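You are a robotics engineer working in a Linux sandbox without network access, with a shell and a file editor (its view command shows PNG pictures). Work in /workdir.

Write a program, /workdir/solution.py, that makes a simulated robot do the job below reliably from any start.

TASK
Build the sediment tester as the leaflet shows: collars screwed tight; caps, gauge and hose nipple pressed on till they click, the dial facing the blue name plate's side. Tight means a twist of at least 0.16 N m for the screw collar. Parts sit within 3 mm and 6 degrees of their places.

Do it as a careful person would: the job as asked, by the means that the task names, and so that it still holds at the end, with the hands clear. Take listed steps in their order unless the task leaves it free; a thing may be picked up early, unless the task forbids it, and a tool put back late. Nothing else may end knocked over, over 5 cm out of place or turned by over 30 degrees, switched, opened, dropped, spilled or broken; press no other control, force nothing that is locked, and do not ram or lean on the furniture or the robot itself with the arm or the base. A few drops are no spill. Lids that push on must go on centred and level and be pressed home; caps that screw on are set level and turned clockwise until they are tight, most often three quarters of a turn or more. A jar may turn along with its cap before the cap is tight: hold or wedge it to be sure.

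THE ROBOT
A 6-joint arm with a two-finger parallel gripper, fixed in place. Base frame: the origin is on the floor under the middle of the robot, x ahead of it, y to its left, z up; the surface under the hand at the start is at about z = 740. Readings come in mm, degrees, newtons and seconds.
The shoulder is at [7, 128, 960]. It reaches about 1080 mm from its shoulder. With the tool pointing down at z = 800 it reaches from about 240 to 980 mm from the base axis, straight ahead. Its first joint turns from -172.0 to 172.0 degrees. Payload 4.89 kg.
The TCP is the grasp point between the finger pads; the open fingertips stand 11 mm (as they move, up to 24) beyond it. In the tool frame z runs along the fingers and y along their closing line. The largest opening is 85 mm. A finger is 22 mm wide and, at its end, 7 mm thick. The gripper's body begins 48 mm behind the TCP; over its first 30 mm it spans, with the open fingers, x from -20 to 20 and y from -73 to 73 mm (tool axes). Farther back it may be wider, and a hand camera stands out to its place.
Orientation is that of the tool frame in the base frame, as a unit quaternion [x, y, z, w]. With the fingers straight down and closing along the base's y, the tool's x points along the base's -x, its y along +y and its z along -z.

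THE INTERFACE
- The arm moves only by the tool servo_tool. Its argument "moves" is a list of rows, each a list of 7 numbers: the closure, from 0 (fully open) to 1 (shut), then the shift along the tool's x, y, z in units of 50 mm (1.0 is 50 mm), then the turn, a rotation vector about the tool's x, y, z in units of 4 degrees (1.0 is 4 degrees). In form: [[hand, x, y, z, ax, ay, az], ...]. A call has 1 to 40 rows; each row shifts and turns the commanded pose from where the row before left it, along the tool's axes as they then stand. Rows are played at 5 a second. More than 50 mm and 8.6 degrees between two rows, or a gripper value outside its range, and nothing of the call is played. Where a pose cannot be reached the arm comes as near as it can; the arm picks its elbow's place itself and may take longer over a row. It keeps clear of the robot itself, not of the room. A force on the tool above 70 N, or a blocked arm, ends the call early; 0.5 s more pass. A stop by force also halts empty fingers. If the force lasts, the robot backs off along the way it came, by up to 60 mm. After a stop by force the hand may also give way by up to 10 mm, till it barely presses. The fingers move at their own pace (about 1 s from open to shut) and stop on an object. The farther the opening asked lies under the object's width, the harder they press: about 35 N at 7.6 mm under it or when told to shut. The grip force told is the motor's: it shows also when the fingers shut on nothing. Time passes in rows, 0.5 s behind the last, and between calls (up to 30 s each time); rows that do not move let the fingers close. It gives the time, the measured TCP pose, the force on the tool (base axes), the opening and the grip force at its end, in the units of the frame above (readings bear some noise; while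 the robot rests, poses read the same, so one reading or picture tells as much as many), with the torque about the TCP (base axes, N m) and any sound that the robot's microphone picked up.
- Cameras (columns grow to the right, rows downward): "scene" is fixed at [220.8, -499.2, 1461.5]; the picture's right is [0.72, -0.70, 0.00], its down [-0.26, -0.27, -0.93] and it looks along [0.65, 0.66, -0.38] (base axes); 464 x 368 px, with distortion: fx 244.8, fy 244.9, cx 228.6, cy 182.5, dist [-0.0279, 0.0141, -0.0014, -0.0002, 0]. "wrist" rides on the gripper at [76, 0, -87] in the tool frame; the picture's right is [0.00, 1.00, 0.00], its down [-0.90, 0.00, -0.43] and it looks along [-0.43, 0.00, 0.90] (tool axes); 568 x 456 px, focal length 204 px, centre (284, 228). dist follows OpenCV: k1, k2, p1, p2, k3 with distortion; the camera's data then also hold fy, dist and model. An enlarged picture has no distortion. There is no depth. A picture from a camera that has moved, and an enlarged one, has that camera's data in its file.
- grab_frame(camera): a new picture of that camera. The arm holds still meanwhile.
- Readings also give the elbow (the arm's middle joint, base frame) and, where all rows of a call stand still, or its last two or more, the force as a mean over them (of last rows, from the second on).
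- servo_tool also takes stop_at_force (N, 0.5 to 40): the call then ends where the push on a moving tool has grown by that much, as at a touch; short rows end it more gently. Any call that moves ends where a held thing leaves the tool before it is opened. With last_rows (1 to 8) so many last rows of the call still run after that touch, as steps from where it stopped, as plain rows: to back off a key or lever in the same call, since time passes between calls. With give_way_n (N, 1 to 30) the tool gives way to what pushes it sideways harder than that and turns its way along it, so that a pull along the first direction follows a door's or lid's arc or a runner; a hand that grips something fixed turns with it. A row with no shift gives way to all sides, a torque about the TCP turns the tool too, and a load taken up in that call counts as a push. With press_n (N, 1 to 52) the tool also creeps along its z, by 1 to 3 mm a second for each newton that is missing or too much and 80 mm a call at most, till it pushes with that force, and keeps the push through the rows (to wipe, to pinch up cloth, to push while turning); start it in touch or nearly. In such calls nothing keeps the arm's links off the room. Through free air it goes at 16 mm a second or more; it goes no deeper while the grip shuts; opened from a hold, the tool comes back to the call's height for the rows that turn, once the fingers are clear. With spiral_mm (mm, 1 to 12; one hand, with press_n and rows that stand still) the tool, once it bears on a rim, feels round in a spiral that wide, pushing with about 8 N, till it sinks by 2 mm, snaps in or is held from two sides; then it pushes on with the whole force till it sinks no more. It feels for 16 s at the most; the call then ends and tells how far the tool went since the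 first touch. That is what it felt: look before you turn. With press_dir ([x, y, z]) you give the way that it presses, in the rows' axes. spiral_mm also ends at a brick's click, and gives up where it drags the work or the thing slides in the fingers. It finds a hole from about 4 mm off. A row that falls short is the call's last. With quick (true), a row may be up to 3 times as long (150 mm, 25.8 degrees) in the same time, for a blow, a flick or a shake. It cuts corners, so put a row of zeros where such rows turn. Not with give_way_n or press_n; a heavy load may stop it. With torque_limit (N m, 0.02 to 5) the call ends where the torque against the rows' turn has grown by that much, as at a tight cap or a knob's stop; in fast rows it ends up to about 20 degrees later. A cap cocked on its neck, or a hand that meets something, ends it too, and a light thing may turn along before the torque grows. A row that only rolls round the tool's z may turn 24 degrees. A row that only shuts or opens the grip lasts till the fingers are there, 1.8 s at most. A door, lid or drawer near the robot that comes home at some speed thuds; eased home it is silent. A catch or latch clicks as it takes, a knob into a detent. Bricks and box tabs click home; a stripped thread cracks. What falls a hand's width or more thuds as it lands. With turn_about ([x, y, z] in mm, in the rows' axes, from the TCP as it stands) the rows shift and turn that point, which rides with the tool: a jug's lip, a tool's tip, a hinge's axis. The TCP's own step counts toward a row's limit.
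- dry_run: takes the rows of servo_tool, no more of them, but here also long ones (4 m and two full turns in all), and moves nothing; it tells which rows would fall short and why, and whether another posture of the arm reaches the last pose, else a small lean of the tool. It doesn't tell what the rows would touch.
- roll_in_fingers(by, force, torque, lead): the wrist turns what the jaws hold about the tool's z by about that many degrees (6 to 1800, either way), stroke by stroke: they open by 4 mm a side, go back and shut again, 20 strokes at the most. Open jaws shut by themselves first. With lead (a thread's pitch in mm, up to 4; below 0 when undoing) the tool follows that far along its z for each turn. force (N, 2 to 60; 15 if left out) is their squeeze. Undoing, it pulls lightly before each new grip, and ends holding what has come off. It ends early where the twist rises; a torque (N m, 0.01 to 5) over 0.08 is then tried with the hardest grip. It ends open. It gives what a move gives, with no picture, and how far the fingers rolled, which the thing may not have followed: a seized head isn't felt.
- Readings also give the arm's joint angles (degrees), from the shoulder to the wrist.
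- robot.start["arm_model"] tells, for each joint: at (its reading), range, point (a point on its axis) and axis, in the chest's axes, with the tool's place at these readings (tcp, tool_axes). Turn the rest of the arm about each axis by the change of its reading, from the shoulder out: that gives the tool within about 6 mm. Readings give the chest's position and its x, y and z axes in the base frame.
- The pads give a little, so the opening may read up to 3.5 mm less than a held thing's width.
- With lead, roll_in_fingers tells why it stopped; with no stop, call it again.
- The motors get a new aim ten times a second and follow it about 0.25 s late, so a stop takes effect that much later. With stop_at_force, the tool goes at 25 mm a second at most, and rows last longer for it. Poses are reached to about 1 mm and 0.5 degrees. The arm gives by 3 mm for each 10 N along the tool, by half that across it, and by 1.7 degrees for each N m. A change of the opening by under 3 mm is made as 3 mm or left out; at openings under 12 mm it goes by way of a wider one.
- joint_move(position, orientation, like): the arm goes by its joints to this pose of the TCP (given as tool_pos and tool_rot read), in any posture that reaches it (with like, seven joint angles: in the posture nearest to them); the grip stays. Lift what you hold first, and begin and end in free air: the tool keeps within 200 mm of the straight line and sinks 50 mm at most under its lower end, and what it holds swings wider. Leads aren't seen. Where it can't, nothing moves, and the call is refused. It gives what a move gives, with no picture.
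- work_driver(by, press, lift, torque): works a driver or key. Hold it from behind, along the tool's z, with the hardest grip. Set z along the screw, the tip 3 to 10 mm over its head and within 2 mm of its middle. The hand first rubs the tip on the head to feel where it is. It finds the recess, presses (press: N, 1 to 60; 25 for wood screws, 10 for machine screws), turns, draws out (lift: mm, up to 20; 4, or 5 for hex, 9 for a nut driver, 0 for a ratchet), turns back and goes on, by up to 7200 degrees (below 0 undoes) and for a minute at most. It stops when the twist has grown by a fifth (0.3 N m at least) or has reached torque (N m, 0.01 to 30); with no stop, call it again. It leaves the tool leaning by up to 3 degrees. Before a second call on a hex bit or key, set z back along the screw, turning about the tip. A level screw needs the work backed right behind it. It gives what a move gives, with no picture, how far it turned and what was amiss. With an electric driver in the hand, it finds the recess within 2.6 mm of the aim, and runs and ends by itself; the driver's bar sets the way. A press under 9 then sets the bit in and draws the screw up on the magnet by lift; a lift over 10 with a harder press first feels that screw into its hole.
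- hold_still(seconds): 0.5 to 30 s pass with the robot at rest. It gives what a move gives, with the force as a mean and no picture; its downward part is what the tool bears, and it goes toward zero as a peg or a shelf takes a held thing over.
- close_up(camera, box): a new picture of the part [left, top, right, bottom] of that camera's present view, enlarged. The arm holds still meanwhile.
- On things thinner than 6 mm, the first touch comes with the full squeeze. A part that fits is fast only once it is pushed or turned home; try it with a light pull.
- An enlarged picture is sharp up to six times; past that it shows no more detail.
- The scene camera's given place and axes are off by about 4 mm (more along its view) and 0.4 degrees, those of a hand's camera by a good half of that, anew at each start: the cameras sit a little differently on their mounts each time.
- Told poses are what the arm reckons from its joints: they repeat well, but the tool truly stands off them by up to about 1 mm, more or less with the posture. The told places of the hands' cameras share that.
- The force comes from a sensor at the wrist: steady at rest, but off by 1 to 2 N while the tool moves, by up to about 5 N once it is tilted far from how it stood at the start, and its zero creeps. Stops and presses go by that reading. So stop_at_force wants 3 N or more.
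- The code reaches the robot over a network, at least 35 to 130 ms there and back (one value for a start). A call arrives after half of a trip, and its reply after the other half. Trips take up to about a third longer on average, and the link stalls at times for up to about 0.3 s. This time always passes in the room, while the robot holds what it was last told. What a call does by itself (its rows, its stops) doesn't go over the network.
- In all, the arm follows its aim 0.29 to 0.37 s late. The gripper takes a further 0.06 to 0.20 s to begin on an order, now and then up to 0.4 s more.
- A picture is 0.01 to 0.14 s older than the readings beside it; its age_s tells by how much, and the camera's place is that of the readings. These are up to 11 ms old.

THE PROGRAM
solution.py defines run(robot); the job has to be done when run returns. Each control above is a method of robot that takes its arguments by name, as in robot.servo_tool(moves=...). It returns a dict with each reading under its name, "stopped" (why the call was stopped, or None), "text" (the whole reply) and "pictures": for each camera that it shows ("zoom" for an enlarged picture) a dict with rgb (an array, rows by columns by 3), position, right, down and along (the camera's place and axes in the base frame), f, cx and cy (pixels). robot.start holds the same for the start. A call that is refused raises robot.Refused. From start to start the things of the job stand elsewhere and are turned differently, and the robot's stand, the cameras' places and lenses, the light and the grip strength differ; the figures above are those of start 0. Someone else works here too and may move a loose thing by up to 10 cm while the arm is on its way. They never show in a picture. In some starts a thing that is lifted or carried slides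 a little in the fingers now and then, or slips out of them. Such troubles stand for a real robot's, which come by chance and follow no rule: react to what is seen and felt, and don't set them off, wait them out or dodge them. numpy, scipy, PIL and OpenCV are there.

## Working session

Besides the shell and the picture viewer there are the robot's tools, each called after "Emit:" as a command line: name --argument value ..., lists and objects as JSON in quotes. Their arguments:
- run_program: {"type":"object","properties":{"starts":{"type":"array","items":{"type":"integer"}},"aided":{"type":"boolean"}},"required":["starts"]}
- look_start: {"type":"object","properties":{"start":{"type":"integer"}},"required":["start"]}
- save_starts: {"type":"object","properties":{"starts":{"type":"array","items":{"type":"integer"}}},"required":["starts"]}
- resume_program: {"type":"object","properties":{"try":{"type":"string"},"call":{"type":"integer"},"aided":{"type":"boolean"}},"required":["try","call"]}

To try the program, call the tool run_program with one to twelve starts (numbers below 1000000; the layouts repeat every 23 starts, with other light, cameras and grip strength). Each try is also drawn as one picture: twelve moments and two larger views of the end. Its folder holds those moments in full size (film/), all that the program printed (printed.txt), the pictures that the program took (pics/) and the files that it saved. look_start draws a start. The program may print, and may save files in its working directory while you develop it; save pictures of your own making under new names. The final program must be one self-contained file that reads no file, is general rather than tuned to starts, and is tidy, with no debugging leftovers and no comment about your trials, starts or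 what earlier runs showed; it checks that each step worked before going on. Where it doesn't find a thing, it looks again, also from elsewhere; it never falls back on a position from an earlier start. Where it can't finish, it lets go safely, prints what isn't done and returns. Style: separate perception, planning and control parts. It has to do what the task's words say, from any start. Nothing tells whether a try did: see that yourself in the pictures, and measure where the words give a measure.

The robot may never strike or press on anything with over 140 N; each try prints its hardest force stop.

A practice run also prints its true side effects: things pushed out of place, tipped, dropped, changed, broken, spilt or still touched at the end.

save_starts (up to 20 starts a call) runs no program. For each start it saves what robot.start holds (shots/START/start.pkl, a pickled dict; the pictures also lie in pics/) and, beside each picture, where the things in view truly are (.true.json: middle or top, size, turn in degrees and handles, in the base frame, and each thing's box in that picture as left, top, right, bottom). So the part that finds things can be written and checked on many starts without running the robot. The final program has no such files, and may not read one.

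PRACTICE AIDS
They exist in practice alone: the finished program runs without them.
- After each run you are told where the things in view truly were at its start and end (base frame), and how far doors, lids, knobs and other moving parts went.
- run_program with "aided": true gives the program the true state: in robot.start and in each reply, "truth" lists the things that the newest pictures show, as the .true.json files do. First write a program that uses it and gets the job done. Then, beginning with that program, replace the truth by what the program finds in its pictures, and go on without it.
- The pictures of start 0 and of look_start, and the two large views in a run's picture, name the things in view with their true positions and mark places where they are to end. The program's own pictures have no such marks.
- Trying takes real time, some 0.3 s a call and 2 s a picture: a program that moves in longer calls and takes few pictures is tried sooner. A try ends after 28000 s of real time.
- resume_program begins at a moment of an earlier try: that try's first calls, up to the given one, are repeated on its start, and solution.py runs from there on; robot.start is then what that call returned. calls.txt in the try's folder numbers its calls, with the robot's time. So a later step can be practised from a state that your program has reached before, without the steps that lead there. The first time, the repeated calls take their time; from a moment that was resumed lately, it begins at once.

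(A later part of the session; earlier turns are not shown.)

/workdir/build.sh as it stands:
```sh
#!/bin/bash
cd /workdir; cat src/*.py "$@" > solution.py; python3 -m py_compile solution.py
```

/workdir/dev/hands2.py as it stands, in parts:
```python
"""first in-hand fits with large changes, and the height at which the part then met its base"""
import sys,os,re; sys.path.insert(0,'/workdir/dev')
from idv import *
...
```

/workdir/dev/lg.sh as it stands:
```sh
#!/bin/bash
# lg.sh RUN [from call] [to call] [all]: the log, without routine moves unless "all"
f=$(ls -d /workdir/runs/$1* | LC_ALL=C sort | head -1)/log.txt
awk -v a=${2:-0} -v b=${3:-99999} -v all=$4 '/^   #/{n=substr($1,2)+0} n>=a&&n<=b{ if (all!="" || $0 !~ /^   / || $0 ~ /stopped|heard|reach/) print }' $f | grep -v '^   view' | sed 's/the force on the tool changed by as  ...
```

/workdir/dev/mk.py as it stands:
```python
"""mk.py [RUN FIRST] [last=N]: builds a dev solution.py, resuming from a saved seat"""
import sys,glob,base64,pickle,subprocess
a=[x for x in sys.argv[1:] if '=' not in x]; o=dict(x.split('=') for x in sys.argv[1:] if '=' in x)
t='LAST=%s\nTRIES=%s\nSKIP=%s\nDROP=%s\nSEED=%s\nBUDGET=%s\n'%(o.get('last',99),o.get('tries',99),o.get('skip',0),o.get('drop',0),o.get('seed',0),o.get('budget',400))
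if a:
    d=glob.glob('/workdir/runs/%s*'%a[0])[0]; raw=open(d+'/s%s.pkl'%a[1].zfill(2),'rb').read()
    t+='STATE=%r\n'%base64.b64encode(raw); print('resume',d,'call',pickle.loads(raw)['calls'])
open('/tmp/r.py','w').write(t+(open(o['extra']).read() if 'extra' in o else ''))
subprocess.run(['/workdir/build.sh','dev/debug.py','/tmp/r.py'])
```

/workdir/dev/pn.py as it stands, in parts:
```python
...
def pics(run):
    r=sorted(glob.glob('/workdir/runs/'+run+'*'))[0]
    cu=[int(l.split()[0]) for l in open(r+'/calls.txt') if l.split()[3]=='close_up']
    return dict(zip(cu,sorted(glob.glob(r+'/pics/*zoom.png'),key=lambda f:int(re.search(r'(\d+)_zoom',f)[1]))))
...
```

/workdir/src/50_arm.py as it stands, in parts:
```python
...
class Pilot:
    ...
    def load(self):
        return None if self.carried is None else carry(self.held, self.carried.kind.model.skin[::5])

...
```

```bash
cd /workdir && W=150 dev/lg.sh 055_start164 | tail -60; python3 dev/mk.py 054_start164 1504 budget=600
```

```text
SEAT 15 vacuum gauge try 1 call 562 22:24:33 cpu 1
IDENT v135 [911. 28.] 0.58 vacuum gauge [909.8 27.4 781.1] tilt 0 dir -75 1s
IDENT v135 P [911. 28.] 0.34 P vacuum gauge [911.8 21.9 781.7] tilt 31 dir 107 | 0.33 P vacuum gauge [907.6 32.8 780.2] tilt 30 dir -74 2s
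CROSS v135 v136 2 0.75 vacuum gauge [909.8 27.5 781.1] tilt 0 dir 105 | 0.00 vacuum gauge [909.8 27.5 781.1] tilt 0 dir -75
PLAN 0.9s vacuum gauge [909.8 27.5 781.1] tilt 0 dir 105 seat [4. -0. 47.] [-0.1 0. -1.] | lean 7 roll -114 open 32 c 1.5 | lean 7 roll 133 open 32 c 
STAND v137 port [782.25 445.46 799.19] d [-0.14 -0.22 0.2] axis [-0. 0.] yaw -108.8 m 0.65
SIGHT v138 vacuum gauge [909.9 27.2 781.1] tilt 0 dir 106 d [0.08 -0.36 0.05] rot 1.4 m 0.60
HAND v139 vacuum gauge [4.09 -0.36 47.19] d [-0.02 -0.05 -0.13] rot [0.3 -0. -0.2] m 0.50
STAND v139 port [782.27 445.53 799.4] d [0.02 0.07 0.21] axis [0. 0.1] yaw -108.8 m 0.65
 #580 t1156 [783.1 447.9 847.7] F [1. 1.1 1.2] Tw 0.02 w 17.9 28.1 stopped in row 14: FORCE
LOWER True [0.09 0.46 0.98] F [1. 1.1 1.2]
STAND v140 vacuum gauge [781.94 444.87 800.33] d [-0.43 -1.12 -0.04] axis [-0.6 0.6] yaw -109.5 m 0.70
INSPECT vacuum gauge off [-0.33 -0.66 0.94] tilt 0.8 m 1.07
 #594 t1187 [782.3 445.2 874.1] F [0.9 0.3 3.7] Tw 0.01 w 0.0 22.4 heard: snap stopped in row 20: FORCE
 #596 t1191 [781.4 445.4 874.] F [0.8 -0.3 1.3] Tw -0.00 w 0.0 22.3 stopped in row 10: FORCE
STAND v141 vacuum gauge [782.03 445.29 799.08] d [-0.24 -0.24 -0.32] axis [-0.2 0.4] yaw -109.4 m 0.69
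INSPECT vacuum gauge off [-0.24 -0.24 -0.32] tilt 0.4 m 0.95
SEAT 16 hose nipple try 1 call 599 22:26:37 cpu 8
PLAN 4.7s hose nipple [874.5 -38.4 749.7] tilt 90 dir -99 park [-7. 0. 22.] [1. 0. -0.] | lean 0 roll -93 open 32 c 0.9 | lean 0 roll -6 open 32 c 3.8
SIGHT v142 hose nipple [873.6 -36.5 749.7] tilt 90 dir -99 d [-0.84 1.91 0.08] rot 0.5 m 0.68
HAND v143 hose nipple [-6.44 -0.15 21.74] d [0.22 -0.08 -0.12] rot [-0. -0.1 0.9] m 0.65
 #611 t1227 [708.7 -50.4 771.3] F [0.9 -0.2 1.3] Tw -0.00 w 17.9 27.5 stopped in row 9: FORCE
LOWER True [0.17 -0.43 -0.2] F [0.9 -0.2 1.3]
LOSE hose nipple [703. -49.3 749.5] tilt 90 dir 170
SEAT 16 hose nipple try 2 call 613 22:27:19 cpu 13
IDENT v144 [703. -49.] 0.68 hose nipple [701.5 -56.6 749.7] tilt 90 dir 170 | 0.24 hose nipple [710.9 -58.3 749.8] tilt 91 dir -10 0s
IDENT v144 P [703. -49.] 0.64 P hose nipple [701.5 -56.6 751.1] tilt 90 dir 170 | 0.22 P hose nipple [704.2 -56.5 759.] tilt 56 dir 168 1s
CROSS v144 v145 2 0.62 hose nipple [701.5 -56.7 749.6] tilt 90 dir 170 | 0.55 P hose nipple [701.5 -56.7 749.6] tilt 90 dir 170
PLAN 1.4s hose nipple [701.5 -56.7 749.6] tilt 90 dir 170 hole [-16. -0. 39.] [0.7 0. -0.7] | lean 45 roll -7 open 25 c 9.0 | lean 45 roll 50 open 25 
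STAND v146 hole [846.54 91.04 760.96] d [-0.39 1.01 0.06] axis [0. -0.] yaw -44.9 m 0.58
SIGHT v147 hose nipple [702.6 -56.6 749.5] tilt 91 dir 170 d [1.07 0.01 -0.04] rot 0.3 m 0.58
HAND v148 hose nipple [-15.39 0.34 38.98] d [0.42 -0.35 -0.11] rot [-0.4 0.3 -0.8] m 0.68
STAND v148 hole [846.54 91.02 761.01] d [0.01 -0.01 0.05] axis [0. -0.1] yaw -44.9 m 0.58
 #631 t1272 [850.8 75.2 798.6] F [1. -0.8 1.] Tw 0.00 w 10.6 27.6 stopped in row 15: FORCE
LOWER True [0.02 -0.17 -1.05] F [1. -0.8 1.]
SEAT 16 hose nipple try 3 call 633 22:28:13 cpu 17
PLAN 1.0s hose nipple [846.5 90.9 772.1] tilt 0 dir -75 seat [-1. -0. 29.] [0.1 0. -1.] | lean 7 roll 25 open 32 c 1.5 | lean 8 roll 47 open 32 c 2.5
STAND v149 port [680.47 146.27 798.79] d [-1.38 -0.04 0.11] axis [-0. 0.] yaw -108.8 m 0.67
SIGHT v150 hose nipple [846.6 90.3 772.2] tilt 0 dir -30 d [0.1 -0.57 0.14] rot 0.1 m 0.65
HAND v151 hose nipple [-1.06 -0.08 28.82] d [-0.04 0.32 0.51] rot [0.2 0.5 0.1] m 0.65
STAND v151 port [680.45 146.28 798.88] d [-0.03 0. 0.09] axis [-0. 0.1] yaw -108.8 m 0.66
 #654 t1308 [682.2 143.9 827.3] F [0.9 -0.3 1.7] Tw 0.01 w 17.9 27.9 stopped in row 15: FORCE
LOWER True [-0.12 -0.25 -0.28] F [0.9 -0.3 1.7]
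STAND v152 hose nipple [680.41 145.87 798.75] d [0.08 -0.16 0.15] axis [-0.1 0.2] yaw -48.6 m 0.55
INSPECT hose nipple off [-0.04 -0.41 -0.13] tilt 0.2 m 0.48
 #660 t1322 [681.4 146.4 856.8] F [-0.6 0.5 3.3] Tw -0.01 w 0.0 18.0 heard: snap stopped in row 19: FORCE
 #662 t1326 [679.7 146. 856.6] F [0.4 0.2 0.8] Tw -0.01 w 0.0 22.1 stopped in row 10: FORCE
STAND v153 hose nipple [680.46 145.88 798.42] d [0.01 -0.4 -0.46] axis [-0.3 0.1] yaw -48.6 m 0.61
INSPECT hose nipple off [0.01 -0.4 -0.46] tilt 0.3 m 0.49
STAND v154 hose nipple [681. 145.79 798.43] d [0.54 -0.09 0.02] axis [-0.4 0.2] yaw -48.6 m 0.64
STAND v155 vacuum gauge [782.51 445.38 799.12] d [0.47 0.1 0.04] axis [-0.9 0.5] yaw -109.4 m 0.56
STAND v156 dust cap [703.38 210.26 893.23] d [0.1 0.19 -0.56] axis [-0.7 -0.2] yaw 11.0 m 0.74
STAND v157 dust cap [760.89 380.37 893.62] d [0.1 0.17 -0.36] axis [-0.4 -0.4] yaw 26.2 m 0.74
STAND v158 dust cap [732.22 295.28 893.26] d [0.31 0.12 -0.52] axis [-0.5 -0.2] yaw -168.9 m 0.77
PRINT The tester is built.
PRINT views 158 real 311 cpu 20
resume /workdir/runs/054_start164 call 592
```

Emit:
resume_program --try "054_start164" --call 592

```text
start 164: the program ran to its end; ended at 1468 s after 134 calls; force stops 0; side effects: none; picture: runs/056_start164/film.png
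truly, at the start (base frame, mm): tester manifold middle [732.0, 296.0, 780.0], turned -109.0 degrees; pad support middle [421.0, 741.0, 752.0], turned -179.0 degrees; cotton pad middle [377.0, 561.0, 771.0], turned -45.0 degrees; filter funnel middle [924.0, 217.0, 797.0], turned -45.0 degrees; pad support middle [527.0, 615.0, 758.0], turned -45.0 degrees; cotton pad middle [425.0, 513.0, 771.0], turned -45.0 degrees; filter funnel middle [984.0, 157.0, 797.0], turned -45.0 degrees; pad support middle [575.0, 567.0, 758.0], turned -45.0 degrees; cotton pad middle [473.0, 465.0, 771.0], turned -45.0 degrees; filter funnel middle [1044.0, 97.0, 797.0], turned -45.0 degrees; screw collar middle [873.0, 166.0, 774.0], turned -45.0 degrees; dust cap middle [428.0, 612.0, 766.0], turned -45.0 degrees; screw collar middle [933.0, 106.0, 774.0], turned -45.0 degrees; dust cap middle [476.0, 564.0, 766.0], turned -45.0 degrees; screw collar middle [993.0, 46.0, 774.0], turned -45.0 degrees; dust cap middle [524.0, 516.0, 766.0], turned -45.0 degrees
truly, at the end (base frame, mm): tester manifold middle [732.0, 295.0, 780.0], turned -109.0 degrees; filter funnel middle [733.0, 295.0, 863.0], turned -18.0 degrees; filter funnel middle [761.0, 380.0, 863.0], turned 74.0 degrees; filter funnel middle [704.0, 210.0, 863.0], turned -121.0 degrees; screw collar middle [732.0, 295.0, 825.0], turned -90.0 degrees; dust cap middle [704.0, 210.0, 899.0], turned -79.0 degrees; screw collar middle [761.0, 381.0, 826.0], turned -16.0 degrees; dust cap middle [761.0, 380.0, 899.0], turned -64.0 degrees; screw collar middle [703.0, 210.0, 825.0], turned 14.0 degrees; dust cap middle [733.0, 295.0, 899.0], turned -76.0 degrees; vacuum gauge middle [783.0, 445.0, 818.0], turned -109.0 degrees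; hose nipple middle [681.0, 146.0, 810.0], turned 146.0 degrees; leaflet middle [866.0, 583.0, 873.0], turned -46.0 degrees; funnel board middle [933.0, 106.0, 750.0], turned -45.0 degrees
#726 The tester is built.
#726 views 169 real 381 cpu 23
```

```bash
cd /workdir && ./build.sh && cp solution.py dev/clean_057.py && wc solution.py && grep -n -i -E "truth|debug|trial|start [0-9]|run [0-9]|earlier|open\(|pickle|TODO|print\(" solution.py; head -40 solution.py
```

```text
  2541  15670 128896 solution.py
938:    """The mask of what differs from an earlier picture of things that have since made this motion, as the camera has."""
2507:            print("%s: %s" % (name, trouble))
2541:    print("Not fitted: %s." % ", ".join(left) if left else "The tester is built.")
"""Assembles the milk sediment tester as its leaflet shows.

Sections: geometry, part models, perception, planning, control, the job.
Lengths are in mm, angles in degrees, poses are 4 x 4 matrices in the base frame.
"""
import contextlib
import copy
import functools
import itertools

import cv2
import numpy as np
from scipy.optimize import least_squares
from scipy.spatial.transform import Rotation

# =============================================================================
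# Geometry
# =============================================================================

X, Y, Z = np.eye(3)


def unit(v):
    v = np.asarray(v, float)
    return v / np.maximum(np.linalg.norm(v, axis=-1, keepdims=True), 1e-12)


def norm(v):
    return float(np.linalg.norm(v))


def frame(position=(0, 0, 0), rotation=None):
    pose = np.eye(4)
    pose[:3, 3] = position
    if rotation is not None:
        pose[:3, :3] = rotation
    return pose


def turn(axis, degrees):
```

Emit:
run_program --starts '[173,174,175,176,177,178,179,180,181,182,183,184]' --aided false

```text
start 173: the program ran to its end; ended at 1156 s after 636 calls; force stops 0; side effects: none; picture: runs/057_start173/film.png
truly, at the start (base frame, mm): tester manifold middle [735.0, 436.0, 780.0], turned -69.0 degrees; pad support middle [485.0, 744.0, 758.0], turned -67.0 degrees; cotton pad middle [352.0, 689.0, 771.0], turned -67.0 degrees; filter funnel middle [924.0, 286.0, 797.0], turned -41.0 degrees; pad support middle [511.0, 682.0, 758.0], turned -67.0 degrees; cotton pad middle [378.0, 626.0, 771.0], turned -67.0 degrees; filter funnel middle [988.0, 230.0, 797.0], turned -41.0 degrees; pad support middle [537.0, 619.0, 758.0], turned -67.0 degrees; cotton pad middle [405.0, 563.0, 771.0], turned -67.0 degrees; filter funnel middle [1052.0, 174.0, 797.0], turned -41.0 degrees; screw collar middle [877.0, 232.0, 774.0], turned -41.0 degrees; dust cap middle [419.0, 716.0, 766.0], turned -67.0 degrees; screw collar middle [941.0, 176.0, 774.0], turned -41.0 degrees; dust cap middle [445.0, 654.0, 766.0], turned -67.0 degrees; screw collar middle [1004.0, 120.0, 774.0], turned -41.0 degrees; dust cap middle [471.0, 591.0, 766.0], turned -67.0 degrees
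truly, at the end (base frame, mm): tester manifold middle [735.0, 436.0, 780.0], turned -69.0 degrees; filter funnel middle [735.0, 437.0, 863.0], turned 171.0 degrees; filter funnel middle [703.0, 521.0, 863.0], turned -115.0 degrees; filter funnel middle [767.0, 353.0, 863.0], turned -80.0 degrees; screw collar middle [735.0, 436.0, 826.0], turned -22.0 degrees; dust cap middle [767.0, 353.0, 899.0], turned -106.0 degrees; screw collar middle [703.0, 520.0, 826.0], turned -160.0 degrees; dust cap middle [703.0, 521.0, 899.0], turned -76.0 degrees; screw collar middle [767.0, 352.0, 826.0], turned 118.0 degrees; dust cap middle [735.0, 437.0, 899.0], turned -92.0 degrees; vacuum gauge middle [679.0, 584.0, 818.0], turned -69.0 degrees; hose nipple middle [792.0, 289.0, 810.0], turned -113.0 degrees; leaflet middle [884.0, 633.0, 873.0], turned -42.0 degrees
The tester is built.

start 174: the program ran to its end; ended at 1227 s after 603 calls; force stops 0; side effects: none; picture: runs/057_start174/film.png
truly, at the start (base frame, mm): tester manifold middle [657.0, 374.0, 780.0], turned -50.0 degrees; pad support middle [391.0, 790.0, 752.0], turned -66.0 degrees; cotton pad middle [330.0, 605.0, 771.0], turned -45.0 degrees; filter funnel middle [956.0, 220.0, 797.0], turned -57.0 degrees; pad support middle [480.0, 659.0, 758.0], turned -45.0 degrees; cotton pad middle [378.0, 557.0, 771.0], turned -45.0 degrees; filter funnel middle [1003.0, 149.0, 797.0], turned -57.0 degrees; pad support middle [528.0, 610.0, 758.0], turned -45.0 degrees; cotton pad middle [426.0, 509.0, 771.0], turned -45.0 degrees; filter funnel middle [1049.0, 78.0, 797.0], turned -57.0 degrees; screw collar middle [896.0, 181.0, 774.0], turned -57.0 degrees; dust cap middle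 [381.0, 656.0, 766.0], turned -45.0 degrees; screw collar middle [942.0, 110.0, 774.0], turned -57.0 degrees; dust cap middle [429.0, 608.0, 766.0], turned -45.0 degrees; screw collar middle [989.0, 39.0, 774.0], turned -57.0 degrees; dust cap middle [477.0, 560.0, 766.0], turned -45.0 degrees
truly, at the end (base frame, mm): tester manifold middle [657.0, 374.0, 780.0], turned -50.0 degrees; filter funnel middle [657.0, 374.0, 863.0], turned 18.0 degrees; filter funnel middle [600.0, 444.0, 863.0], turned 44.0 degrees; filter funnel middle [713.0, 305.0, 863.0], turned 69.0 degrees; screw collar middle [657.0, 374.0, 826.0], turned -29.0 degrees; dust cap middle [713.0, 305.0, 899.0], turned -95.0 degrees; screw collar middle [599.0, 444.0, 826.0], turned -15.0 degrees; dust cap middle [600.0, 444.0, 899.0], turned -65.0 degrees; screw collar middle [714.0, 305.0, 826.0], turned 118.0 degrees; dust cap middle [657.0, 374.0, 899.0], turned -65.0 degrees; vacuum gauge middle [556.0, 496.0, 818.0], turned -50.0 degrees; leaflet middle [818.0, 586.0, 873.0], turned -57.0 degrees
The tester is built.

start 175: the program ran to its end; ended at 1058 s after 559 calls; force stops 0; side effects: none; picture: runs/057_start175/film.png
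truly, at the start (base frame, mm): tester manifold middle [554.0, 352.0, 780.0], turned 150.0 degrees; pad support middle [341.0, 747.0, 752.0], turned 140.0 degrees; filter funnel middle [793.0, 211.0, 797.0], turned -44.0 degrees; pad support middle [405.0, 652.0, 752.0], turned -71.0 degrees; filter funnel middle [854.0, 152.0, 797.0], turned -44.0 degrees; pad support middle [401.0, 569.0, 758.0], turned -51.0 degrees; cotton pad middle [289.0, 478.0, 771.0], turned -51.0 degrees; filter funnel middle [915.0, 93.0, 797.0], turned -44.0 degrees; screw collar middle [743.0, 160.0, 774.0], turned -44.0 degrees; dust cap middle [260.0, 629.0, 766.0], turned -51.0 degrees; screw collar middle [804.0, 100.0, 774.0], turned -44.0 degrees; dust cap middle [302.0, 576.0, 766.0], turned -51.0 degrees; screw collar middle [865.0, 41.0, 774.0], turned -44.0 degrees; dust cap middle [345.0, 523.0, 766.0], turned -51.0 degrees; vacuum gauge middle [630.0, 39.0, 749.0], turned -154.0 degrees; hose nipple middle [613.0, 89.0, 749.0], turned -116.0 degrees
truly, at the end (base frame, mm): tester manifold middle [554.0, 352.0, 780.0], turned 150.0 degrees; filter funnel middle [555.0, 352.0, 863.0], turned -130.0 degrees; filter funnel middle [633.0, 306.0, 863.0], turned 155.0 degrees; filter funnel middle [477.0, 397.0, 863.0], turned 38.0 degrees; screw collar middle [554.0, 352.0, 826.0], turned -22.0 degrees; dust cap middle [477.0, 397.0, 899.0], turned -81.0 degrees; screw collar middle [632.0, 307.0, 825.0], turned -101.0 degrees; dust cap middle [633.0, 306.0, 899.0], turned -96.0 degrees; screw collar middle [477.0, 397.0, 826.0], turned -31.0 degrees; dust cap middle [555.0, 352.0, 899.0], turned -66.0 degrees; vacuum gauge middle [691.0, 273.0, 818.0], turned 150.0 degrees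; hose nipple middle [418.0, 431.0, 810.0], turned -149.0 degrees; leaflet middle [704.0, 597.0, 873.0], turned -42.0 degrees
The tester is built.

start 176: the program ran to its end; ended at 1262 s after 645 calls; force stops 0; side effects: none; picture: runs/057_start176/film.png
truly, at the start (base frame, mm): tester manifold middle [734.0, 234.0, 780.0], turned 82.0 degrees; pad support middle [442.0, 610.0, 752.0], turned 131.0 degrees; cotton pad middle [410.0, 446.0, 771.0], turned -59.0 degrees; filter funnel middle [947.0, 56.0, 797.0], turned -43.0 degrees; pad support middle [569.0, 462.0, 758.0], turned -59.0 degrees; cotton pad middle [445.0, 387.0, 771.0], turned -59.0 degrees; filter funnel middle [1010.0, -2.0, 797.0], turned -43.0 degrees; pad support middle [604.0, 403.0, 758.0], turned -59.0 degrees; cotton pad middle [480.0, 329.0, 771.0], turned -59.0 degrees; filter funnel middle [1072.0, -60.0, 797.0], turned -43.0 degrees; screw collar middle [899.0, 3.0, 774.0], turned -43.0 degrees; dust cap middle [472.0, 483.0, 766.0], turned -59.0 degrees; screw collar middle [961.0, -55.0, 774.0], turned -43.0 degrees; dust cap middle [507.0, 425.0, 766.0], turned -59.0 degrees; screw collar middle [1023.0, -112.0, 774.0], turned -43.0 degrees; dust cap middle [542.0, 366.0, 766.0], turned -59.0 degrees
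truly, at the end (base frame, mm): tester manifold middle [734.0, 234.0, 780.0], turned 82.0 degrees; filter funnel middle [734.0, 234.0, 863.0], turned 18.0 degrees; filter funnel middle [722.0, 145.0, 863.0], turned 53.0 degrees; filter funnel middle [747.0, 323.0, 863.0], turned 58.0 degrees; screw collar middle [734.0, 234.0, 826.0], turned -21.0 degrees; dust cap middle [747.0, 323.0, 899.0], turned -97.0 degrees; screw collar middle [721.0, 145.0, 826.0], turned 109.0 degrees; dust cap middle [722.0, 145.0, 899.0], turned -85.0 degrees; screw collar middle [747.0, 323.0, 826.0], turned -158.0 degrees; dust cap middle [734.0, 234.0, 899.0], turned -82.0 degrees; vacuum gauge middle [712.0, 77.0, 818.0], turned 82.0 degrees; leaflet middle [959.0, 444.0, 873.0], turned -51.0 degrees; pad board middle [507.0, 425.0, 755.0], turned -59.0 degrees
The tester is built.

start 177: the program ran to its end; ended at 1210 s after 644 calls; force stops 0; side effects: none; picture: runs/057_start177/film.png
truly, at the start (base frame, mm): tester manifold middle [667.0, 291.0, 780.0], turned -97.0 degrees; pad support middle [477.0, 669.0, 752.0], turned 132.0 degrees; cotton pad middle [324.0, 553.0, 771.0], turned -63.0 degrees; filter funnel middle [889.0, 182.0, 797.0], turned -45.0 degrees; pad support middle [483.0, 557.0, 758.0], turned -63.0 degrees; cotton pad middle [354.0, 492.0, 771.0], turned -63.0 degrees; filter funnel middle [949.0, 122.0, 797.0], turned -45.0 degrees; pad support middle [563.0, 525.0, 752.0], turned -141.0 degrees; cotton pad middle [385.0, 432.0, 771.0], turned -63.0 degrees; filter funnel middle [1009.0, 62.0, 797.0], turned -45.0 degrees; screw collar middle [838.0, 131.0, 774.0], turned -45.0 degrees; dust cap middle [388.0,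 585.0, 766.0], turned -63.0 degrees; screw collar middle [898.0, 71.0, 774.0], turned -45.0 degrees; dust cap middle [418.0, 525.0, 766.0], turned -63.0 degrees; screw collar middle [958.0, 11.0, 774.0], turned -45.0 degrees; dust cap middle [449.0, 464.0, 766.0], turned -63.0 degrees
truly, at the end (base frame, mm): tester manifold middle [667.0, 291.0, 780.0], turned -97.0 degrees; filter funnel middle [668.0, 291.0, 863.0], turned -119.0 degrees; filter funnel middle [679.0, 381.0, 863.0], turned 93.0 degrees; filter funnel middle [657.0, 202.0, 863.0], turned 119.0 degrees; screw collar middle [667.0, 291.0, 825.0], turned -71.0 degrees; dust cap middle [657.0, 202.0, 899.0], turned -116.0 degrees; screw collar middle [678.0, 380.0, 826.0], turned -14.0 degrees; dust cap middle [679.0, 381.0, 899.0], turned -85.0 degrees; screw collar middle [657.0, 201.0, 826.0], turned 84.0 degrees; dust cap middle [668.0, 291.0, 899.0], turned -99.0 degrees; vacuum gauge middle [686.0, 448.0, 818.0], turned -97.0 degrees; hose nipple middle [648.0, 134.0, 810.0], turned 80.0 degrees; leaflet middle [797.0, 589.0, 873.0], turned -46.0 degrees
dust cap: it is no longer where it was
hose nipple: it is not in the fingers
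The tester is built.

start 178: the program ran to its end; ended at 1145 s after 581 calls; force stops 0; side effects: none; picture: runs/057_start178/film.png
truly, at the start (base frame, mm): tester manifold middle [715.0, 296.0, 780.0], turned -62.0 degrees; pad support middle [450.0, 624.0, 752.0], turned -172.0 degrees; cotton pad middle [339.0, 457.0, 771.0], turned -45.0 degrees; filter funnel middle [914.0, 85.0, 797.0], turned -46.0 degrees; pad support middle [489.0, 511.0, 758.0], turned -45.0 degrees; cotton pad middle [387.0, 409.0, 771.0], turned -45.0 degrees; filter funnel middle [972.0, 24.0, 797.0], turned -46.0 degrees; pad support middle [537.0, 462.0, 758.0], turned -45.0 degrees; cotton pad middle [436.0, 361.0, 771.0], turned -45.0 degrees; filter funnel middle [1031.0, -38.0, 797.0], turned -46.0 degrees; screw collar middle [861.0, 36.0, 774.0], turned -46.0 degrees; dust cap middle [390.0, 508.0, 766.0], turned -45.0 degrees; screw collar middle [920.0, -26.0, 774.0], turned -46.0 degrees; dust cap middle [438.0, 460.0, 766.0], turned -45.0 degrees; screw collar middle [979.0, -87.0, 774.0], turned -46.0 degrees; dust cap middle [486.0, 412.0, 766.0], turned -45.0 degrees
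truly, at the end (base frame, mm): tester manifold middle [715.0, 296.0, 780.0], turned -62.0 degrees; filter funnel middle [715.0, 296.0, 863.0], turned -63.0 degrees; filter funnel middle [674.0, 376.0, 863.0], turned 115.0 degrees; filter funnel middle [757.0, 217.0, 863.0], turned -23.0 degrees; screw collar middle [715.0, 296.0, 826.0], turned 10.0 degrees; dust cap middle [757.0, 217.0, 899.0], turned -92.0 degrees; screw collar middle [673.0, 376.0, 826.0], turned 10.0 degrees; dust cap middle [674.0, 376.0, 899.0], turned -48.0 degrees; screw collar middle [757.0, 217.0, 826.0], turned 144.0 degrees; dust cap middle [715.0, 296.0, 899.0], turned -62.0 degrees; vacuum gauge middle [641.0, 436.0, 818.0], turned -62.0 degrees; leaflet middle [899.0, 432.0, 873.0], turned -45.0 degrees
The tester is built.

start 179: the program ran to its end; ended at 1238 s after 688 calls; force stops 0; side effects: none; picture: runs/057_start179/film.png
truly, at the start (base frame, mm): tester manifold middle [698.0, 331.0, 780.0], turned -52.0 degrees; pad support middle [355.0, 657.0, 752.0], turned -86.0 degrees; cotton pad middle [290.0, 473.0, 771.0], turned -47.0 degrees; filter funnel middle [877.0, 87.0, 797.0], turned -59.0 degrees; pad support middle [441.0, 522.0, 758.0], turned -47.0 degrees; cotton pad middle [337.0, 423.0, 771.0], turned -47.0 degrees; filter funnel middle [921.0, 14.0, 797.0], turned -59.0 degrees; pad support middle [526.0, 517.0, 752.0], turned -32.0 degrees; cotton pad middle [384.0, 374.0, 771.0], turned -47.0 degrees; filter funnel middle [965.0, -59.0, 797.0], turned -59.0 degrees; screw collar middle [815.0, 49.0, 774.0], turned -59.0 degrees; dust cap middle [342.0, 522.0, 766.0], turned -47.0 degrees; screw collar middle [859.0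, -23.0, 774.0], turned -59.0 degrees; dust cap middle [389.0, 473.0, 766.0], turned -47.0 degrees; screw collar middle [903.0, -96.0, 774.0], turned -59.0 degrees; dust cap middle [436.0, 424.0, 766.0], turned -47.0 degrees
truly, at the end (base frame, mm): tester manifold middle [698.0, 332.0, 780.0], turned -52.0 degrees; filter funnel middle [699.0, 332.0, 863.0], turned -51.0 degrees; filter funnel middle [644.0, 403.0, 863.0], turned -82.0 degrees; filter funnel middle [754.0, 261.0, 863.0], turned 53.0 degrees; screw collar middle [698.0, 332.0, 826.0], turned -23.0 degrees; dust cap middle [754.0, 261.0, 899.0], turned -84.0 degrees; screw collar middle [643.0, 403.0, 826.0], turned -35.0 degrees; dust cap middle [644.0, 403.0, 899.0], turned -69.0 degrees; screw collar middle [753.0, 260.0, 826.0], turned -80.0 degrees; dust cap middle [699.0, 332.0, 899.0], turned -53.0 degrees; vacuum gauge middle [602.0, 457.0, 818.0], turned -52.0 degrees; hose nipple middle [795.0, 207.0, 810.0], turned 164.0 degrees; leaflet middle [843.0, 494.0, 873.0], turned -46.0 degrees
The tester is built.

start 180: the program ran to its end; ended at 1314 s after 711 calls; force stops 0; side effects: none; picture: runs/057_start180/film.png
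truly, at the start (base frame, mm): tester manifold middle [630.0, 312.0, 780.0], turned -90.0 degrees; pad support middle [274.0, 664.0, 752.0], turned -136.0 degrees; cotton pad middle [245.0, 494.0, 771.0], turned -47.0 degrees; filter funnel middle [837.0, 167.0, 797.0], turned -47.0 degrees; pad support middle [397.0, 541.0, 758.0], turned -47.0 degrees; cotton pad middle [291.0, 444.0, 771.0], turned -47.0 degrees; filter funnel middle [895.0, 105.0, 797.0], turned -47.0 degrees; pad support middle [443.0, 491.0, 758.0], turned -47.0 degrees; cotton pad middle [338.0, 394.0, 771.0], turned -47.0 degrees; filter funnel middle [953.0, 43.0, 797.0], turned -47.0 degrees; screw collar middle [784.0, 118.0, 774.0], turned -47.0 degrees; dust cap middle [298.0, 542.0, 766.0], turned -47.0 degrees; screw collar middle [842.0, 56.0, 774.0], turned -47.0 degrees; dust cap middle [344.0, 492.0, 766.0], turned -47.0 degrees; screw collar middle [900.0, -6.0, 774.0], turned -47.0 degrees; dust cap middle [390.0, 442.0, 766.0], turned -47.0 degrees
truly, at the end (base frame, mm): tester manifold middle [630.0, 312.0, 780.0], turned -90.0 degrees; filter funnel middle [630.0, 313.0, 863.0], turned 13.0 degrees; filter funnel middle [630.0, 403.0, 863.0], turned -6.0 degrees; filter funnel middle [630.0, 222.0, 863.0], turned 30.0 degrees; screw collar middle [630.0, 312.0, 826.0], turned 0.0 degrees; dust cap middle [630.0, 222.0, 899.0], turned -108.0 degrees; screw collar middle [630.0, 402.0, 826.0], turned 8.0 degrees; dust cap middle [630.0, 403.0, 899.0], turned -78.0 degrees; screw collar middle [630.0, 222.0, 826.0], turned -31.0 degrees; dust cap middle [630.0, 313.0, 899.0], turned -78.0 degrees; vacuum gauge middle [630.0, 470.0, 818.0], turned -90.0 degrees; hose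 nipple middle [630.0, 154.0, 810.0], turned -60.0 degrees; leaflet middle [811.0, 524.0, 873.0], turned -43.0 degrees
The tester is built.

start 181: the program ran to its end; ended at 1180 s after 625 calls; force stops 0; side effects: none; picture: runs/057_start181/film.png
truly, at the start (base frame, mm): tester manifold middle [605.0, 303.0, 780.0], turned 104.0 degrees; pad support middle [295.0, 679.0, 752.0], turned 16.0 degrees; filter funnel middle [857.0, 160.0, 797.0], turned -53.0 degrees; pad support middle [419.0, 581.0, 758.0], turned -45.0 degrees; filter funnel middle [908.0, 93.0, 797.0], turned -53.0 degrees; pad support middle [524.0, 507.0, 752.0], turned -39.0 degrees; filter funnel middle [960.0, 25.0, 797.0], turned -53.0 degrees; screw collar middle [799.0, 116.0, 774.0], turned -53.0 degrees; dust cap middle [320.0, 578.0, 766.0], turned -45.0 degrees; screw collar middle [851.0, 49.0, 774.0], turned -53.0 degrees; dust cap middle [368.0, 530.0, 766.0], turned -45.0 degrees; screw collar middle [903.0, -19.0, 774.0], turned -53.0 degrees; dust cap middle [416.0, 482.0, 766.0], turned -45.0 degrees; vacuum gauge middle [682.0, 44.0, 749.0], turned 10.0 degrees; hose nipple middle [711.0, -53.0, 749.0], turned -52.0 degrees; funnel board middle [851.0, 49.0, 750.0], turned -53.0 degrees
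truly, at the end (base frame, mm): tester manifold middle [605.0, 303.0, 780.0], turned 104.0 degrees; filter funnel middle [606.0, 302.0, 863.0], turned -24.0 degrees; filter funnel middle [628.0, 215.0, 863.0], turned -39.0 degrees; filter funnel middle [585.0, 390.0, 863.0], turned 40.0 degrees; screw collar middle [605.0, 303.0, 826.0], turned -34.0 degrees; dust cap middle [585.0, 390.0, 899.0], turned -76.0 degrees; screw collar middle [627.0, 215.0, 826.0], turned -24.0 degrees; dust cap middle [628.0, 215.0, 899.0], turned -91.0 degrees; screw collar middle [584.0, 390.0, 825.0], turned -67.0 degrees; dust cap middle [606.0, 302.0, 899.0], turned -76.0 degrees; vacuum gauge middle [643.0, 149.0, 818.0], turned 104.0 degrees; leaflet middle [769.0, 555.0, 873.0], turned -43.0 degrees; pad board middle [368.0, 530.0, 755.0], turned -45.0 degrees
The tester is built.

start 182: the program ran to its end; ended at 1153 s after 591 calls; force stops 0; side effects: none; picture: runs/057_start182/film.png
truly, at the start (base frame, mm): tester manifold middle [641.0, 427.0, 780.0], turned -38.0 degrees; pad support middle [322.0, 778.0, 752.0], turned -7.0 degrees; cotton pad middle [269.0, 598.0, 771.0], turned -45.0 degrees; filter funnel middle [818.0, 252.0, 797.0], turned -45.0 degrees; pad support middle [419.0, 652.0, 758.0], turned -45.0 degrees; cotton pad middle [317.0, 550.0, 771.0], turned -45.0 degrees; filter funnel middle [878.0, 192.0, 797.0], turned -45.0 degrees; pad support middle [467.0, 604.0, 758.0], turned -45.0 degrees; cotton pad middle [365.0, 502.0, 771.0], turned -45.0 degrees; filter funnel middle [938.0, 132.0, 797.0], turned -45.0 degrees; screw collar middle [767.0, 202.0, 774.0], turned -45.0 degrees; dust cap middle [320.0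, 649.0, 766.0], turned -45.0 degrees; screw collar middle [827.0, 141.0, 774.0], turned -45.0 degrees; dust cap middle [368.0, 601.0, 766.0], turned -45.0 degrees; screw collar middle [887.0, 81.0, 774.0], turned -45.0 degrees; dust cap middle [416.0, 553.0, 766.0], turned -45.0 degrees
truly, at the end (base frame, mm): tester manifold middle [641.0, 427.0, 780.0], turned -38.0 degrees; filter funnel middle [641.0, 427.0, 863.0], turned -58.0 degrees; filter funnel middle [571.0, 482.0, 863.0], turned -23.0 degrees; filter funnel middle [712.0, 372.0, 863.0], turned 76.0 degrees; screw collar middle [641.0, 427.0, 826.0], turned -20.0 degrees; dust cap middle [712.0, 372.0, 899.0], turned -83.0 degrees; screw collar middle [570.0, 482.0, 826.0], turned -22.0 degrees; dust cap middle [571.0, 482.0, 900.0], turned -67.0 degrees; screw collar middle [712.0, 371.0, 826.0], turned -18.0 degrees; dust cap middle [641.0, 427.0, 899.0], turned -67.0 degrees; vacuum gauge middle [517.0, 524.0, 818.0], turned -38.0 degrees; hose nipple middle [766.0, 329.0, 810.0], turned -97.0 degrees; leaflet middle [778.0, 626.0, 873.0], turned -54.0 degrees
The tester is built.

start 183: the program ran to its end; ended at 1232 s after 638 calls; force stops 0; side effects: none; picture: runs/057_start183/film.png
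truly, at the start (base frame, mm): tester manifold middle [696.0, 260.0, 780.0], turned -52.0 degrees; pad support middle [401.0, 576.0, 752.0], turned 7.0 degrees; cotton pad middle [344.0, 446.0, 771.0], turned -46.0 degrees; filter funnel middle [889.0, 111.0, 797.0], turned -45.0 degrees; pad support middle [534.0, 531.0, 752.0], turned -29.0 degrees; cotton pad middle [392.0, 397.0, 771.0], turned -46.0 degrees; filter funnel middle [949.0, 51.0, 797.0], turned -45.0 degrees; pad support middle [543.0, 448.0, 758.0], turned -46.0 degrees; cotton pad middle [439.0, 348.0, 771.0], turned -46.0 degrees; filter funnel middle [1009.0, -9.0, 797.0], turned -45.0 degrees; screw collar middle [838.0, 60.0, 774.0], turned -45.0 degrees; dust cap middle [396.0, 496.0, 766.0], turned -46.0 degrees; screw collar middle [898.0, 0.0, 774.0], turned -45.0 degrees; dust cap middle [443.0, 447.0, 766.0], turned -46.0 degrees; screw collar middle [958.0, -60.0, 774.0], turned -45.0 degrees; dust cap middle [491.0, 398.0, 766.0], turned -46.0 degrees
truly, at the end (base frame, mm): tester manifold middle [696.0, 260.0, 780.0], turned -52.0 degrees; filter funnel middle [696.0, 261.0, 863.0], turned -117.0 degrees; filter funnel middle [640.0, 330.0, 863.0], turned 6.0 degrees; filter funnel middle [752.0, 188.0, 863.0], turned 56.0 degrees; screw collar middle [696.0, 260.0, 825.0], turned -107.0 degrees; dust cap middle [752.0, 188.0, 899.0], turned -97.0 degrees; screw collar middle [640.0, 331.0, 825.0], turned -101.0 degrees; dust cap middle [640.0, 330.0, 899.0], turned -68.0 degrees; screw collar middle [751.0, 189.0, 825.0], turned 13.0 degrees; dust cap middle [696.0, 261.0, 899.0], turned -67.0 degrees; vacuum gauge middle [598.0, 385.0, 818.0], turned -52.0 degrees; leaflet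 middle [845.0, 414.0, 873.0], turned -36.0 degrees; funnel board middle [898.0, 0.0, 750.0], turned -45.0 degrees
vacuum gauge: it is no longer where it was
The tester is built.

start 184: the program ran to its end; ended at 1323 s after 674 calls; force stops 0; side effects: none; picture: runs/057_start184/film.png
truly, at the start (base frame, mm): tester manifold middle [603.0, 293.0, 780.0], turned 59.0 degrees; pad support middle [361.0, 628.0, 752.0], turned 85.0 degrees; cotton pad middle [342.0, 446.0, 771.0], turned -43.0 degrees; filter funnel middle [869.0, 109.0, 797.0], turned -44.0 degrees; pad support middle [489.0, 505.0, 758.0], turned -43.0 degrees; cotton pad middle [391.0, 400.0, 771.0], turned -43.0 degrees; filter funnel middle [930.0, 49.0, 797.0], turned -44.0 degrees; pad support middle [584.0, 492.0, 752.0], turned 77.0 degrees; cotton pad middle [441.0, 353.0, 771.0], turned -43.0 degrees; filter funnel middle [991.0, -10.0, 797.0], turned -44.0 degrees; screw collar middle [819.0, 57.0, 774.0], turned -44.0 degrees; dust cap middle [391.0, 499.0, 766.0], turned -43.0 degrees; screw collar middle [880.0, -2.0, 774.0], turned -44.0 degrees; dust cap middle [440.0, 452.0, 766.0], turned -43.0 degrees; screw collar middle [941.0, -62.0, 774.0], turned -44.0 degrees; dust cap middle [490.0, 406.0, 766.0], turned -43.0 degrees
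truly, at the end (base frame, mm): tester manifold middle [603.0, 292.0, 780.0], turned 59.0 degrees; filter funnel middle [603.0, 293.0, 863.0], turned -83.0 degrees; filter funnel middle [557.0, 216.0, 863.0], turned -52.0 degrees; filter funnel middle [650.0, 370.0, 863.0], turned 79.0 degrees; screw collar middle [603.0, 292.0, 826.0], turned 6.0 degrees; dust cap middle [650.0, 370.0, 899.0], turned -60.0 degrees; screw collar middle [556.0, 216.0, 826.0], turned -3.0 degrees; dust cap middle [557.0, 216.0, 899.0], turned -59.0 degrees; screw collar middle [650.0, 369.0, 826.0], turned 17.0 degrees; dust cap middle [603.0, 293.0, 900.0], turned -60.0 degrees; vacuum gauge middle [521.0, 157.0, 818.0], turned 59.0 degrees; hose nipple middle [685.0, 427.0, 810.0], turned -97.0 degrees; leaflet middle [870.0, 469.0, 873.0], turned -42.0 degrees; pad board middle [440.0, 452.0, 755.0], turned -43.0 degrees
pad support: it is not in the fingers
The tester is built.
```

```bash
cd /workdir && tail -22 runs/057_start174/calls.txt | cut -c1-220; cat dev/pv.py; cat dev/pn.py; ls runs/057_start174; ls runs/057_start174/pics | tail -14
```

```text
582 1192.6 s servo_tool
583 1194.2 s servo_tool
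584 1196.1 s servo_tool
585 1196.2 s close_up
586 1199.5 s servo_tool
587 1201.0 s servo_tool
588 1205.7 s servo_tool
589 1207.1 s servo_tool
590 1210.1 s servo_tool
591 1212.0 s servo_tool
592 1212.2 s close_up
593 1214.1 s servo_tool
594 1214.3 s close_up
595 1217.8 s servo_tool
596 1217.9 s close_up
597 1220.8 s servo_tool
598 1221.0 s close_up
599 1223.2 s servo_tool
600 1223.4 s close_up
601 1225.3 s servo_tool
602 1225.4 s close_up
603 1226.9 s servo_tool
"""pv.py RUN t0 t1 [cols] [size]: montage of a clean run's pictures between two robot times (or list with 'l')"""
import sys,glob,re,json,cv2,numpy as np
r=sorted(glob.glob('/workdir/runs/'+sys.argv[1]+'*'))[0]
calls=[l.split() for l in open(r+'/calls.txt')]
cu=[(int(c[0]),float(c[1])) for c in calls if c[3]=='close_up']
fs=sorted(glob.glob(r+'/pics/*zoom.png'),key=lambda f:int(re.search(r'(\d+)_zoom',f)[1]))
assert len(fs)==len(cu),(len(fs),len(cu))
t0,t1=float(sys.argv[2]),float(sys.argv[3]); cols=int(sys.argv[4]) if len(sys.argv)>4 else 6; w=int(sys.argv[5]) if len(sys.argv)>5 else 210
ims=[]
for f,(n,t) in zip(fs,cu):
    if t0<=t<=t1:
        im=cv2.resize(cv2.imread(f),(w,w*4//5),interpolation=cv2.INTER_AREA); cv2.putText(im,'%d %.0fs'%(n,t),(3,13),0,.45,(0,255,255)); ims.append(im)
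while len(ims)%cols: ims.append(ims[0]*0)
cv2.imwrite('/tmp/m.png',np.vstack([np.hstack(ims[i:i+cols]) for i in range(0,len(ims),cols)])); print(len(ims))
"""pn.py RUN cols width calls...: montage of a clean run's pictures by call number"""
import sys,glob,re,json,cv2,numpy as np
def pics(run):
    r=sorted(glob.glob('/workdir/runs/'+run+'*'))[0]
    cu=[int(l.split()[0]) for l in open(r+'/calls.txt') if l.split()[3]=='close_up']
    return dict(zip(cu,sorted(glob.glob(r+'/pics/*zoom.png'),key=lambda f:int(re.search(r'(\d+)_zoom',f)[1]))))
if __name__=='__main__':
    P=pics(sys.argv[1]); cols,w=int(sys.argv[2]),int(sys.argv[3]); ims=[]
    for n in map(int,sys.argv[4:]):
        im=cv2.resize(cv2.imread(P[n]),(w,w*4//5),interpolation=cv2.INTER_AREA); cv2.putText(im,str(n),(3,13),0,.45,(0,255,255)); ims.append(im)
    while len(ims)%cols: ims.append(ims[0]*0)
    cv2.imwrite('/tmp/m.png',np.vstack([np.hstack(ims[i:i+cols]) for i in range(0,len(ims),cols)]))
calls.txt
film
film.png
pics
printed.txt
solution.py
642_zoom.json
642_zoom.png
650_zoom.json
650_zoom.png
652_zoom.json
652_zoom.png
654_zoom.json
654_zoom.png
656_zoom.json
656_zoom.png
658_zoom.json
658_zoom.png
660_zoom.json
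660_zoom.png
```

```bash
cd /workdir && cat > dev/ends.py <<'E'
"""ends.py RUN: last five zooms (nipple, gauge, caps) of each start of a run"""
import sys,glob,cv2,numpy as np
sys.path.insert(0,'/workdir/dev'); from pn import pics
rows=[]
for r in sorted(glob.glob('/workdir/runs/%s_*'%sys.argv[1])):
    name=r.split('/')[-1]; P=pics(name); ks=sorted(P)[-5:-3]; ims=[]
    for k in ks:
        im=cv2.resize(cv2.imread(P[k]),(230,184),interpolation=cv2.INTER_AREA); cv2.putText(im,name[-3:]+' #%d'%k,(3,13),0,.45,(0,255,255)); ims.append(im)
    rows.append(np.hstack(ims))
while len(rows)%3: rows.append(rows[0]*0)
cv2.imwrite('/tmp/m.png',np.vstack([np.hstack(rows[i:i+3]) for i in range(0,len(rows),3)]))
E
python3 dev/ends.py 057
```

```text
(no output)
```

View /tmp/m.png

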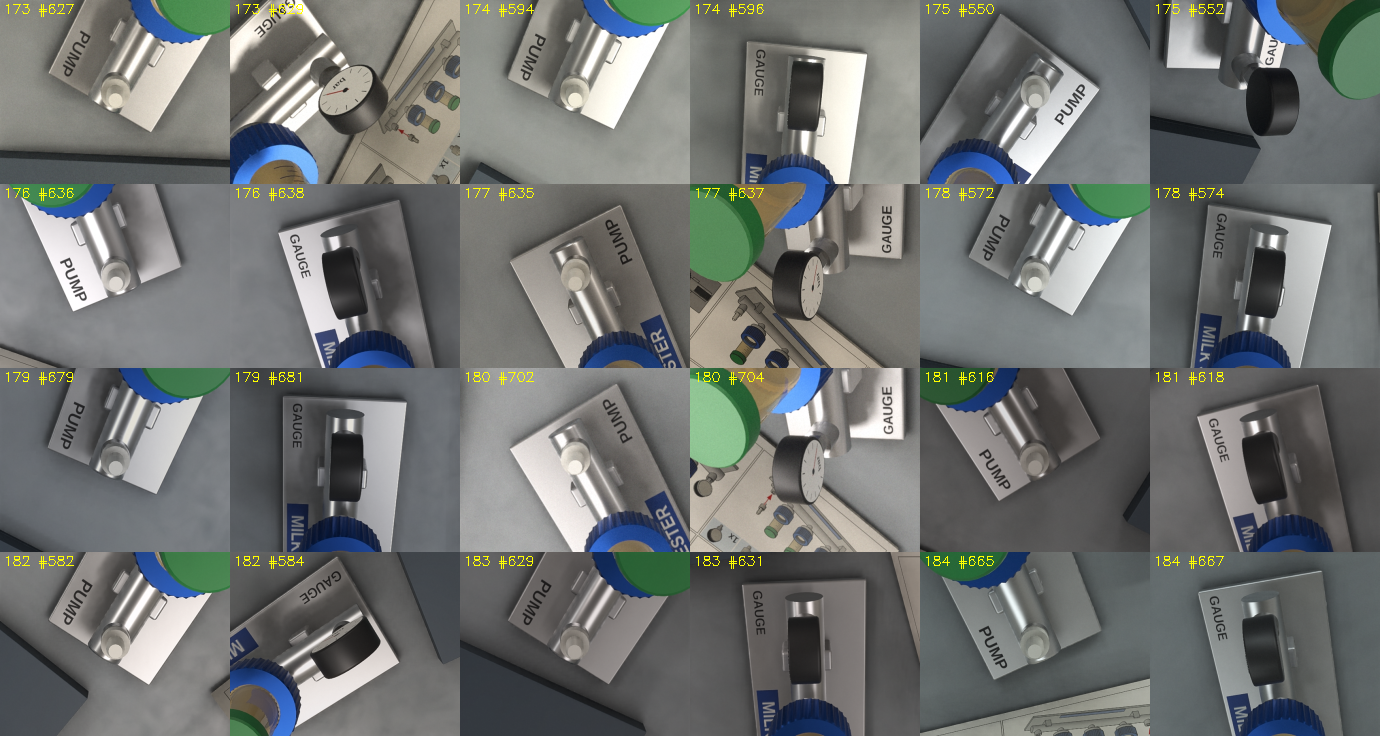

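```bash
cd /workdir && cat runs/057_start174/pics/642_zoom.json; cat > dev/pads.py <<'E'
"""pads.py RUN start:x,y,yaw ...: last look at each pad and first look at its funnel"""
import sys,json,cv2,numpy as np
sys.path.insert(0,'/workdir/dev'); from pn import pics
rows=[]
for a in sys.argv[2:]:
    s,v=a.split(':'); x,y,yaw=map(float,v.split(',')); P=pics('%s_start%s'%(sys.argv[1],s)); ks=sorted(P)
    cams={k:json.load(open(P[k][:-3]+'json')) for k in ks}; ims=[]
    for d in (0,-90,90):
        site=np.array([x+d*np.cos(np.radians(yaw)),y+d*np.sin(np.radians(yaw)),0])
        def off(k,z):
            c=cams[k]; c=c.get('camera',c) if isinstance(c.get('camera'),dict) else c
            p=site+[0,0,z]-np.array(c['position']); q=np.array([p@c['right'],p@c['down'],p@c['along']])
            h,w=cv2.imread(P[k]).shape[:2] if 'sz' not in c else c['sz']; c['sz']=(h,w)
            return np.hypot(q[0]/q[2]*c['f']+c['cx']-w/2,q[1]/q[2]*c['f']+c['cy']-h/2)/c['f']*q[2], w/c['f']*q[2]
        hits=[k for k in ks if off(k,831.5)[0]<5 and 68<off(k,831.5)[1]<82]
        k=max(hits); i=ks.index(k)
        for kk in (k,ks[i+3]):
            im=cv2.resize(cv2.imread(P[kk]),(230,184),interpolation=cv2.INTER_AREA); cv2.putText(im,s+' #%d'%kk,(3,13),0,.45,(0,255,255)); ims.append(im)
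    rows.append(np.hstack(ims))
cv2.imwrite('/tmp/m.png',np.vstack(rows))
E
python3 dev/pads.py 057 173:735,436,-69 174:657,374,-50 175:554,352,150 176:734,234,82 177:667,291,-97 178:715,296,-62 && cp /tmp/m.png /tmp/m1.png;  python3 dev/pads.py 057 179:698,332,-52 180:630,312,-90 181:605,303,104 182:641,427,-38 183:696,260,-52 184:603,292,59 && cp /tmp/m.png /tmp/m2.png
```

```text
{"position": [750.2, 307.4, 972.2], "right": [0.9868, 0.1608, -0.0153], "down": [0.1574, -0.9352, 0.3171], "along": [0.0367, -0.3154, -0.9483], "f": 959.2, "cx": 274.1, "cy": 217.7, "age_s": 0.093}Traceback (most recent call last):
  File "/workdir/dev/pads.py", line 16, in <module>
    k=max(hits); i=ks.index(k)
ValueError: max() iterable argument is empty
Traceback (most recent call last):
  File "/workdir/dev/pads.py", line 16, in <module>
    k=max(hits); i=ks.index(k)
ValueError: max() iterable argument is empty
```

```bash
cd /workdir && sed -i "s#, w/c\['f'\]\*q\[2\]#, h/c['f']*q[2]#; s#\[0\]<5 and 68#[0]<8 and 68#" dev/pads.py && python3 dev/pads.py 057 173:735,436,-69 174:657,374,-50 175:554,352,150 176:734,234,82 177:667,291,-97 178:715,296,-62 && cp /tmp/m.png /tmp/m1.png;  python3 dev/pads.py 057 179:698,332,-52 180:630,312,-90 181:605,303,104 182:641,427,-38 183:696,260,-52 184:603,292,59 && cp /tmp/m.png /tmp/m2.png
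```

```text
(no output)
```

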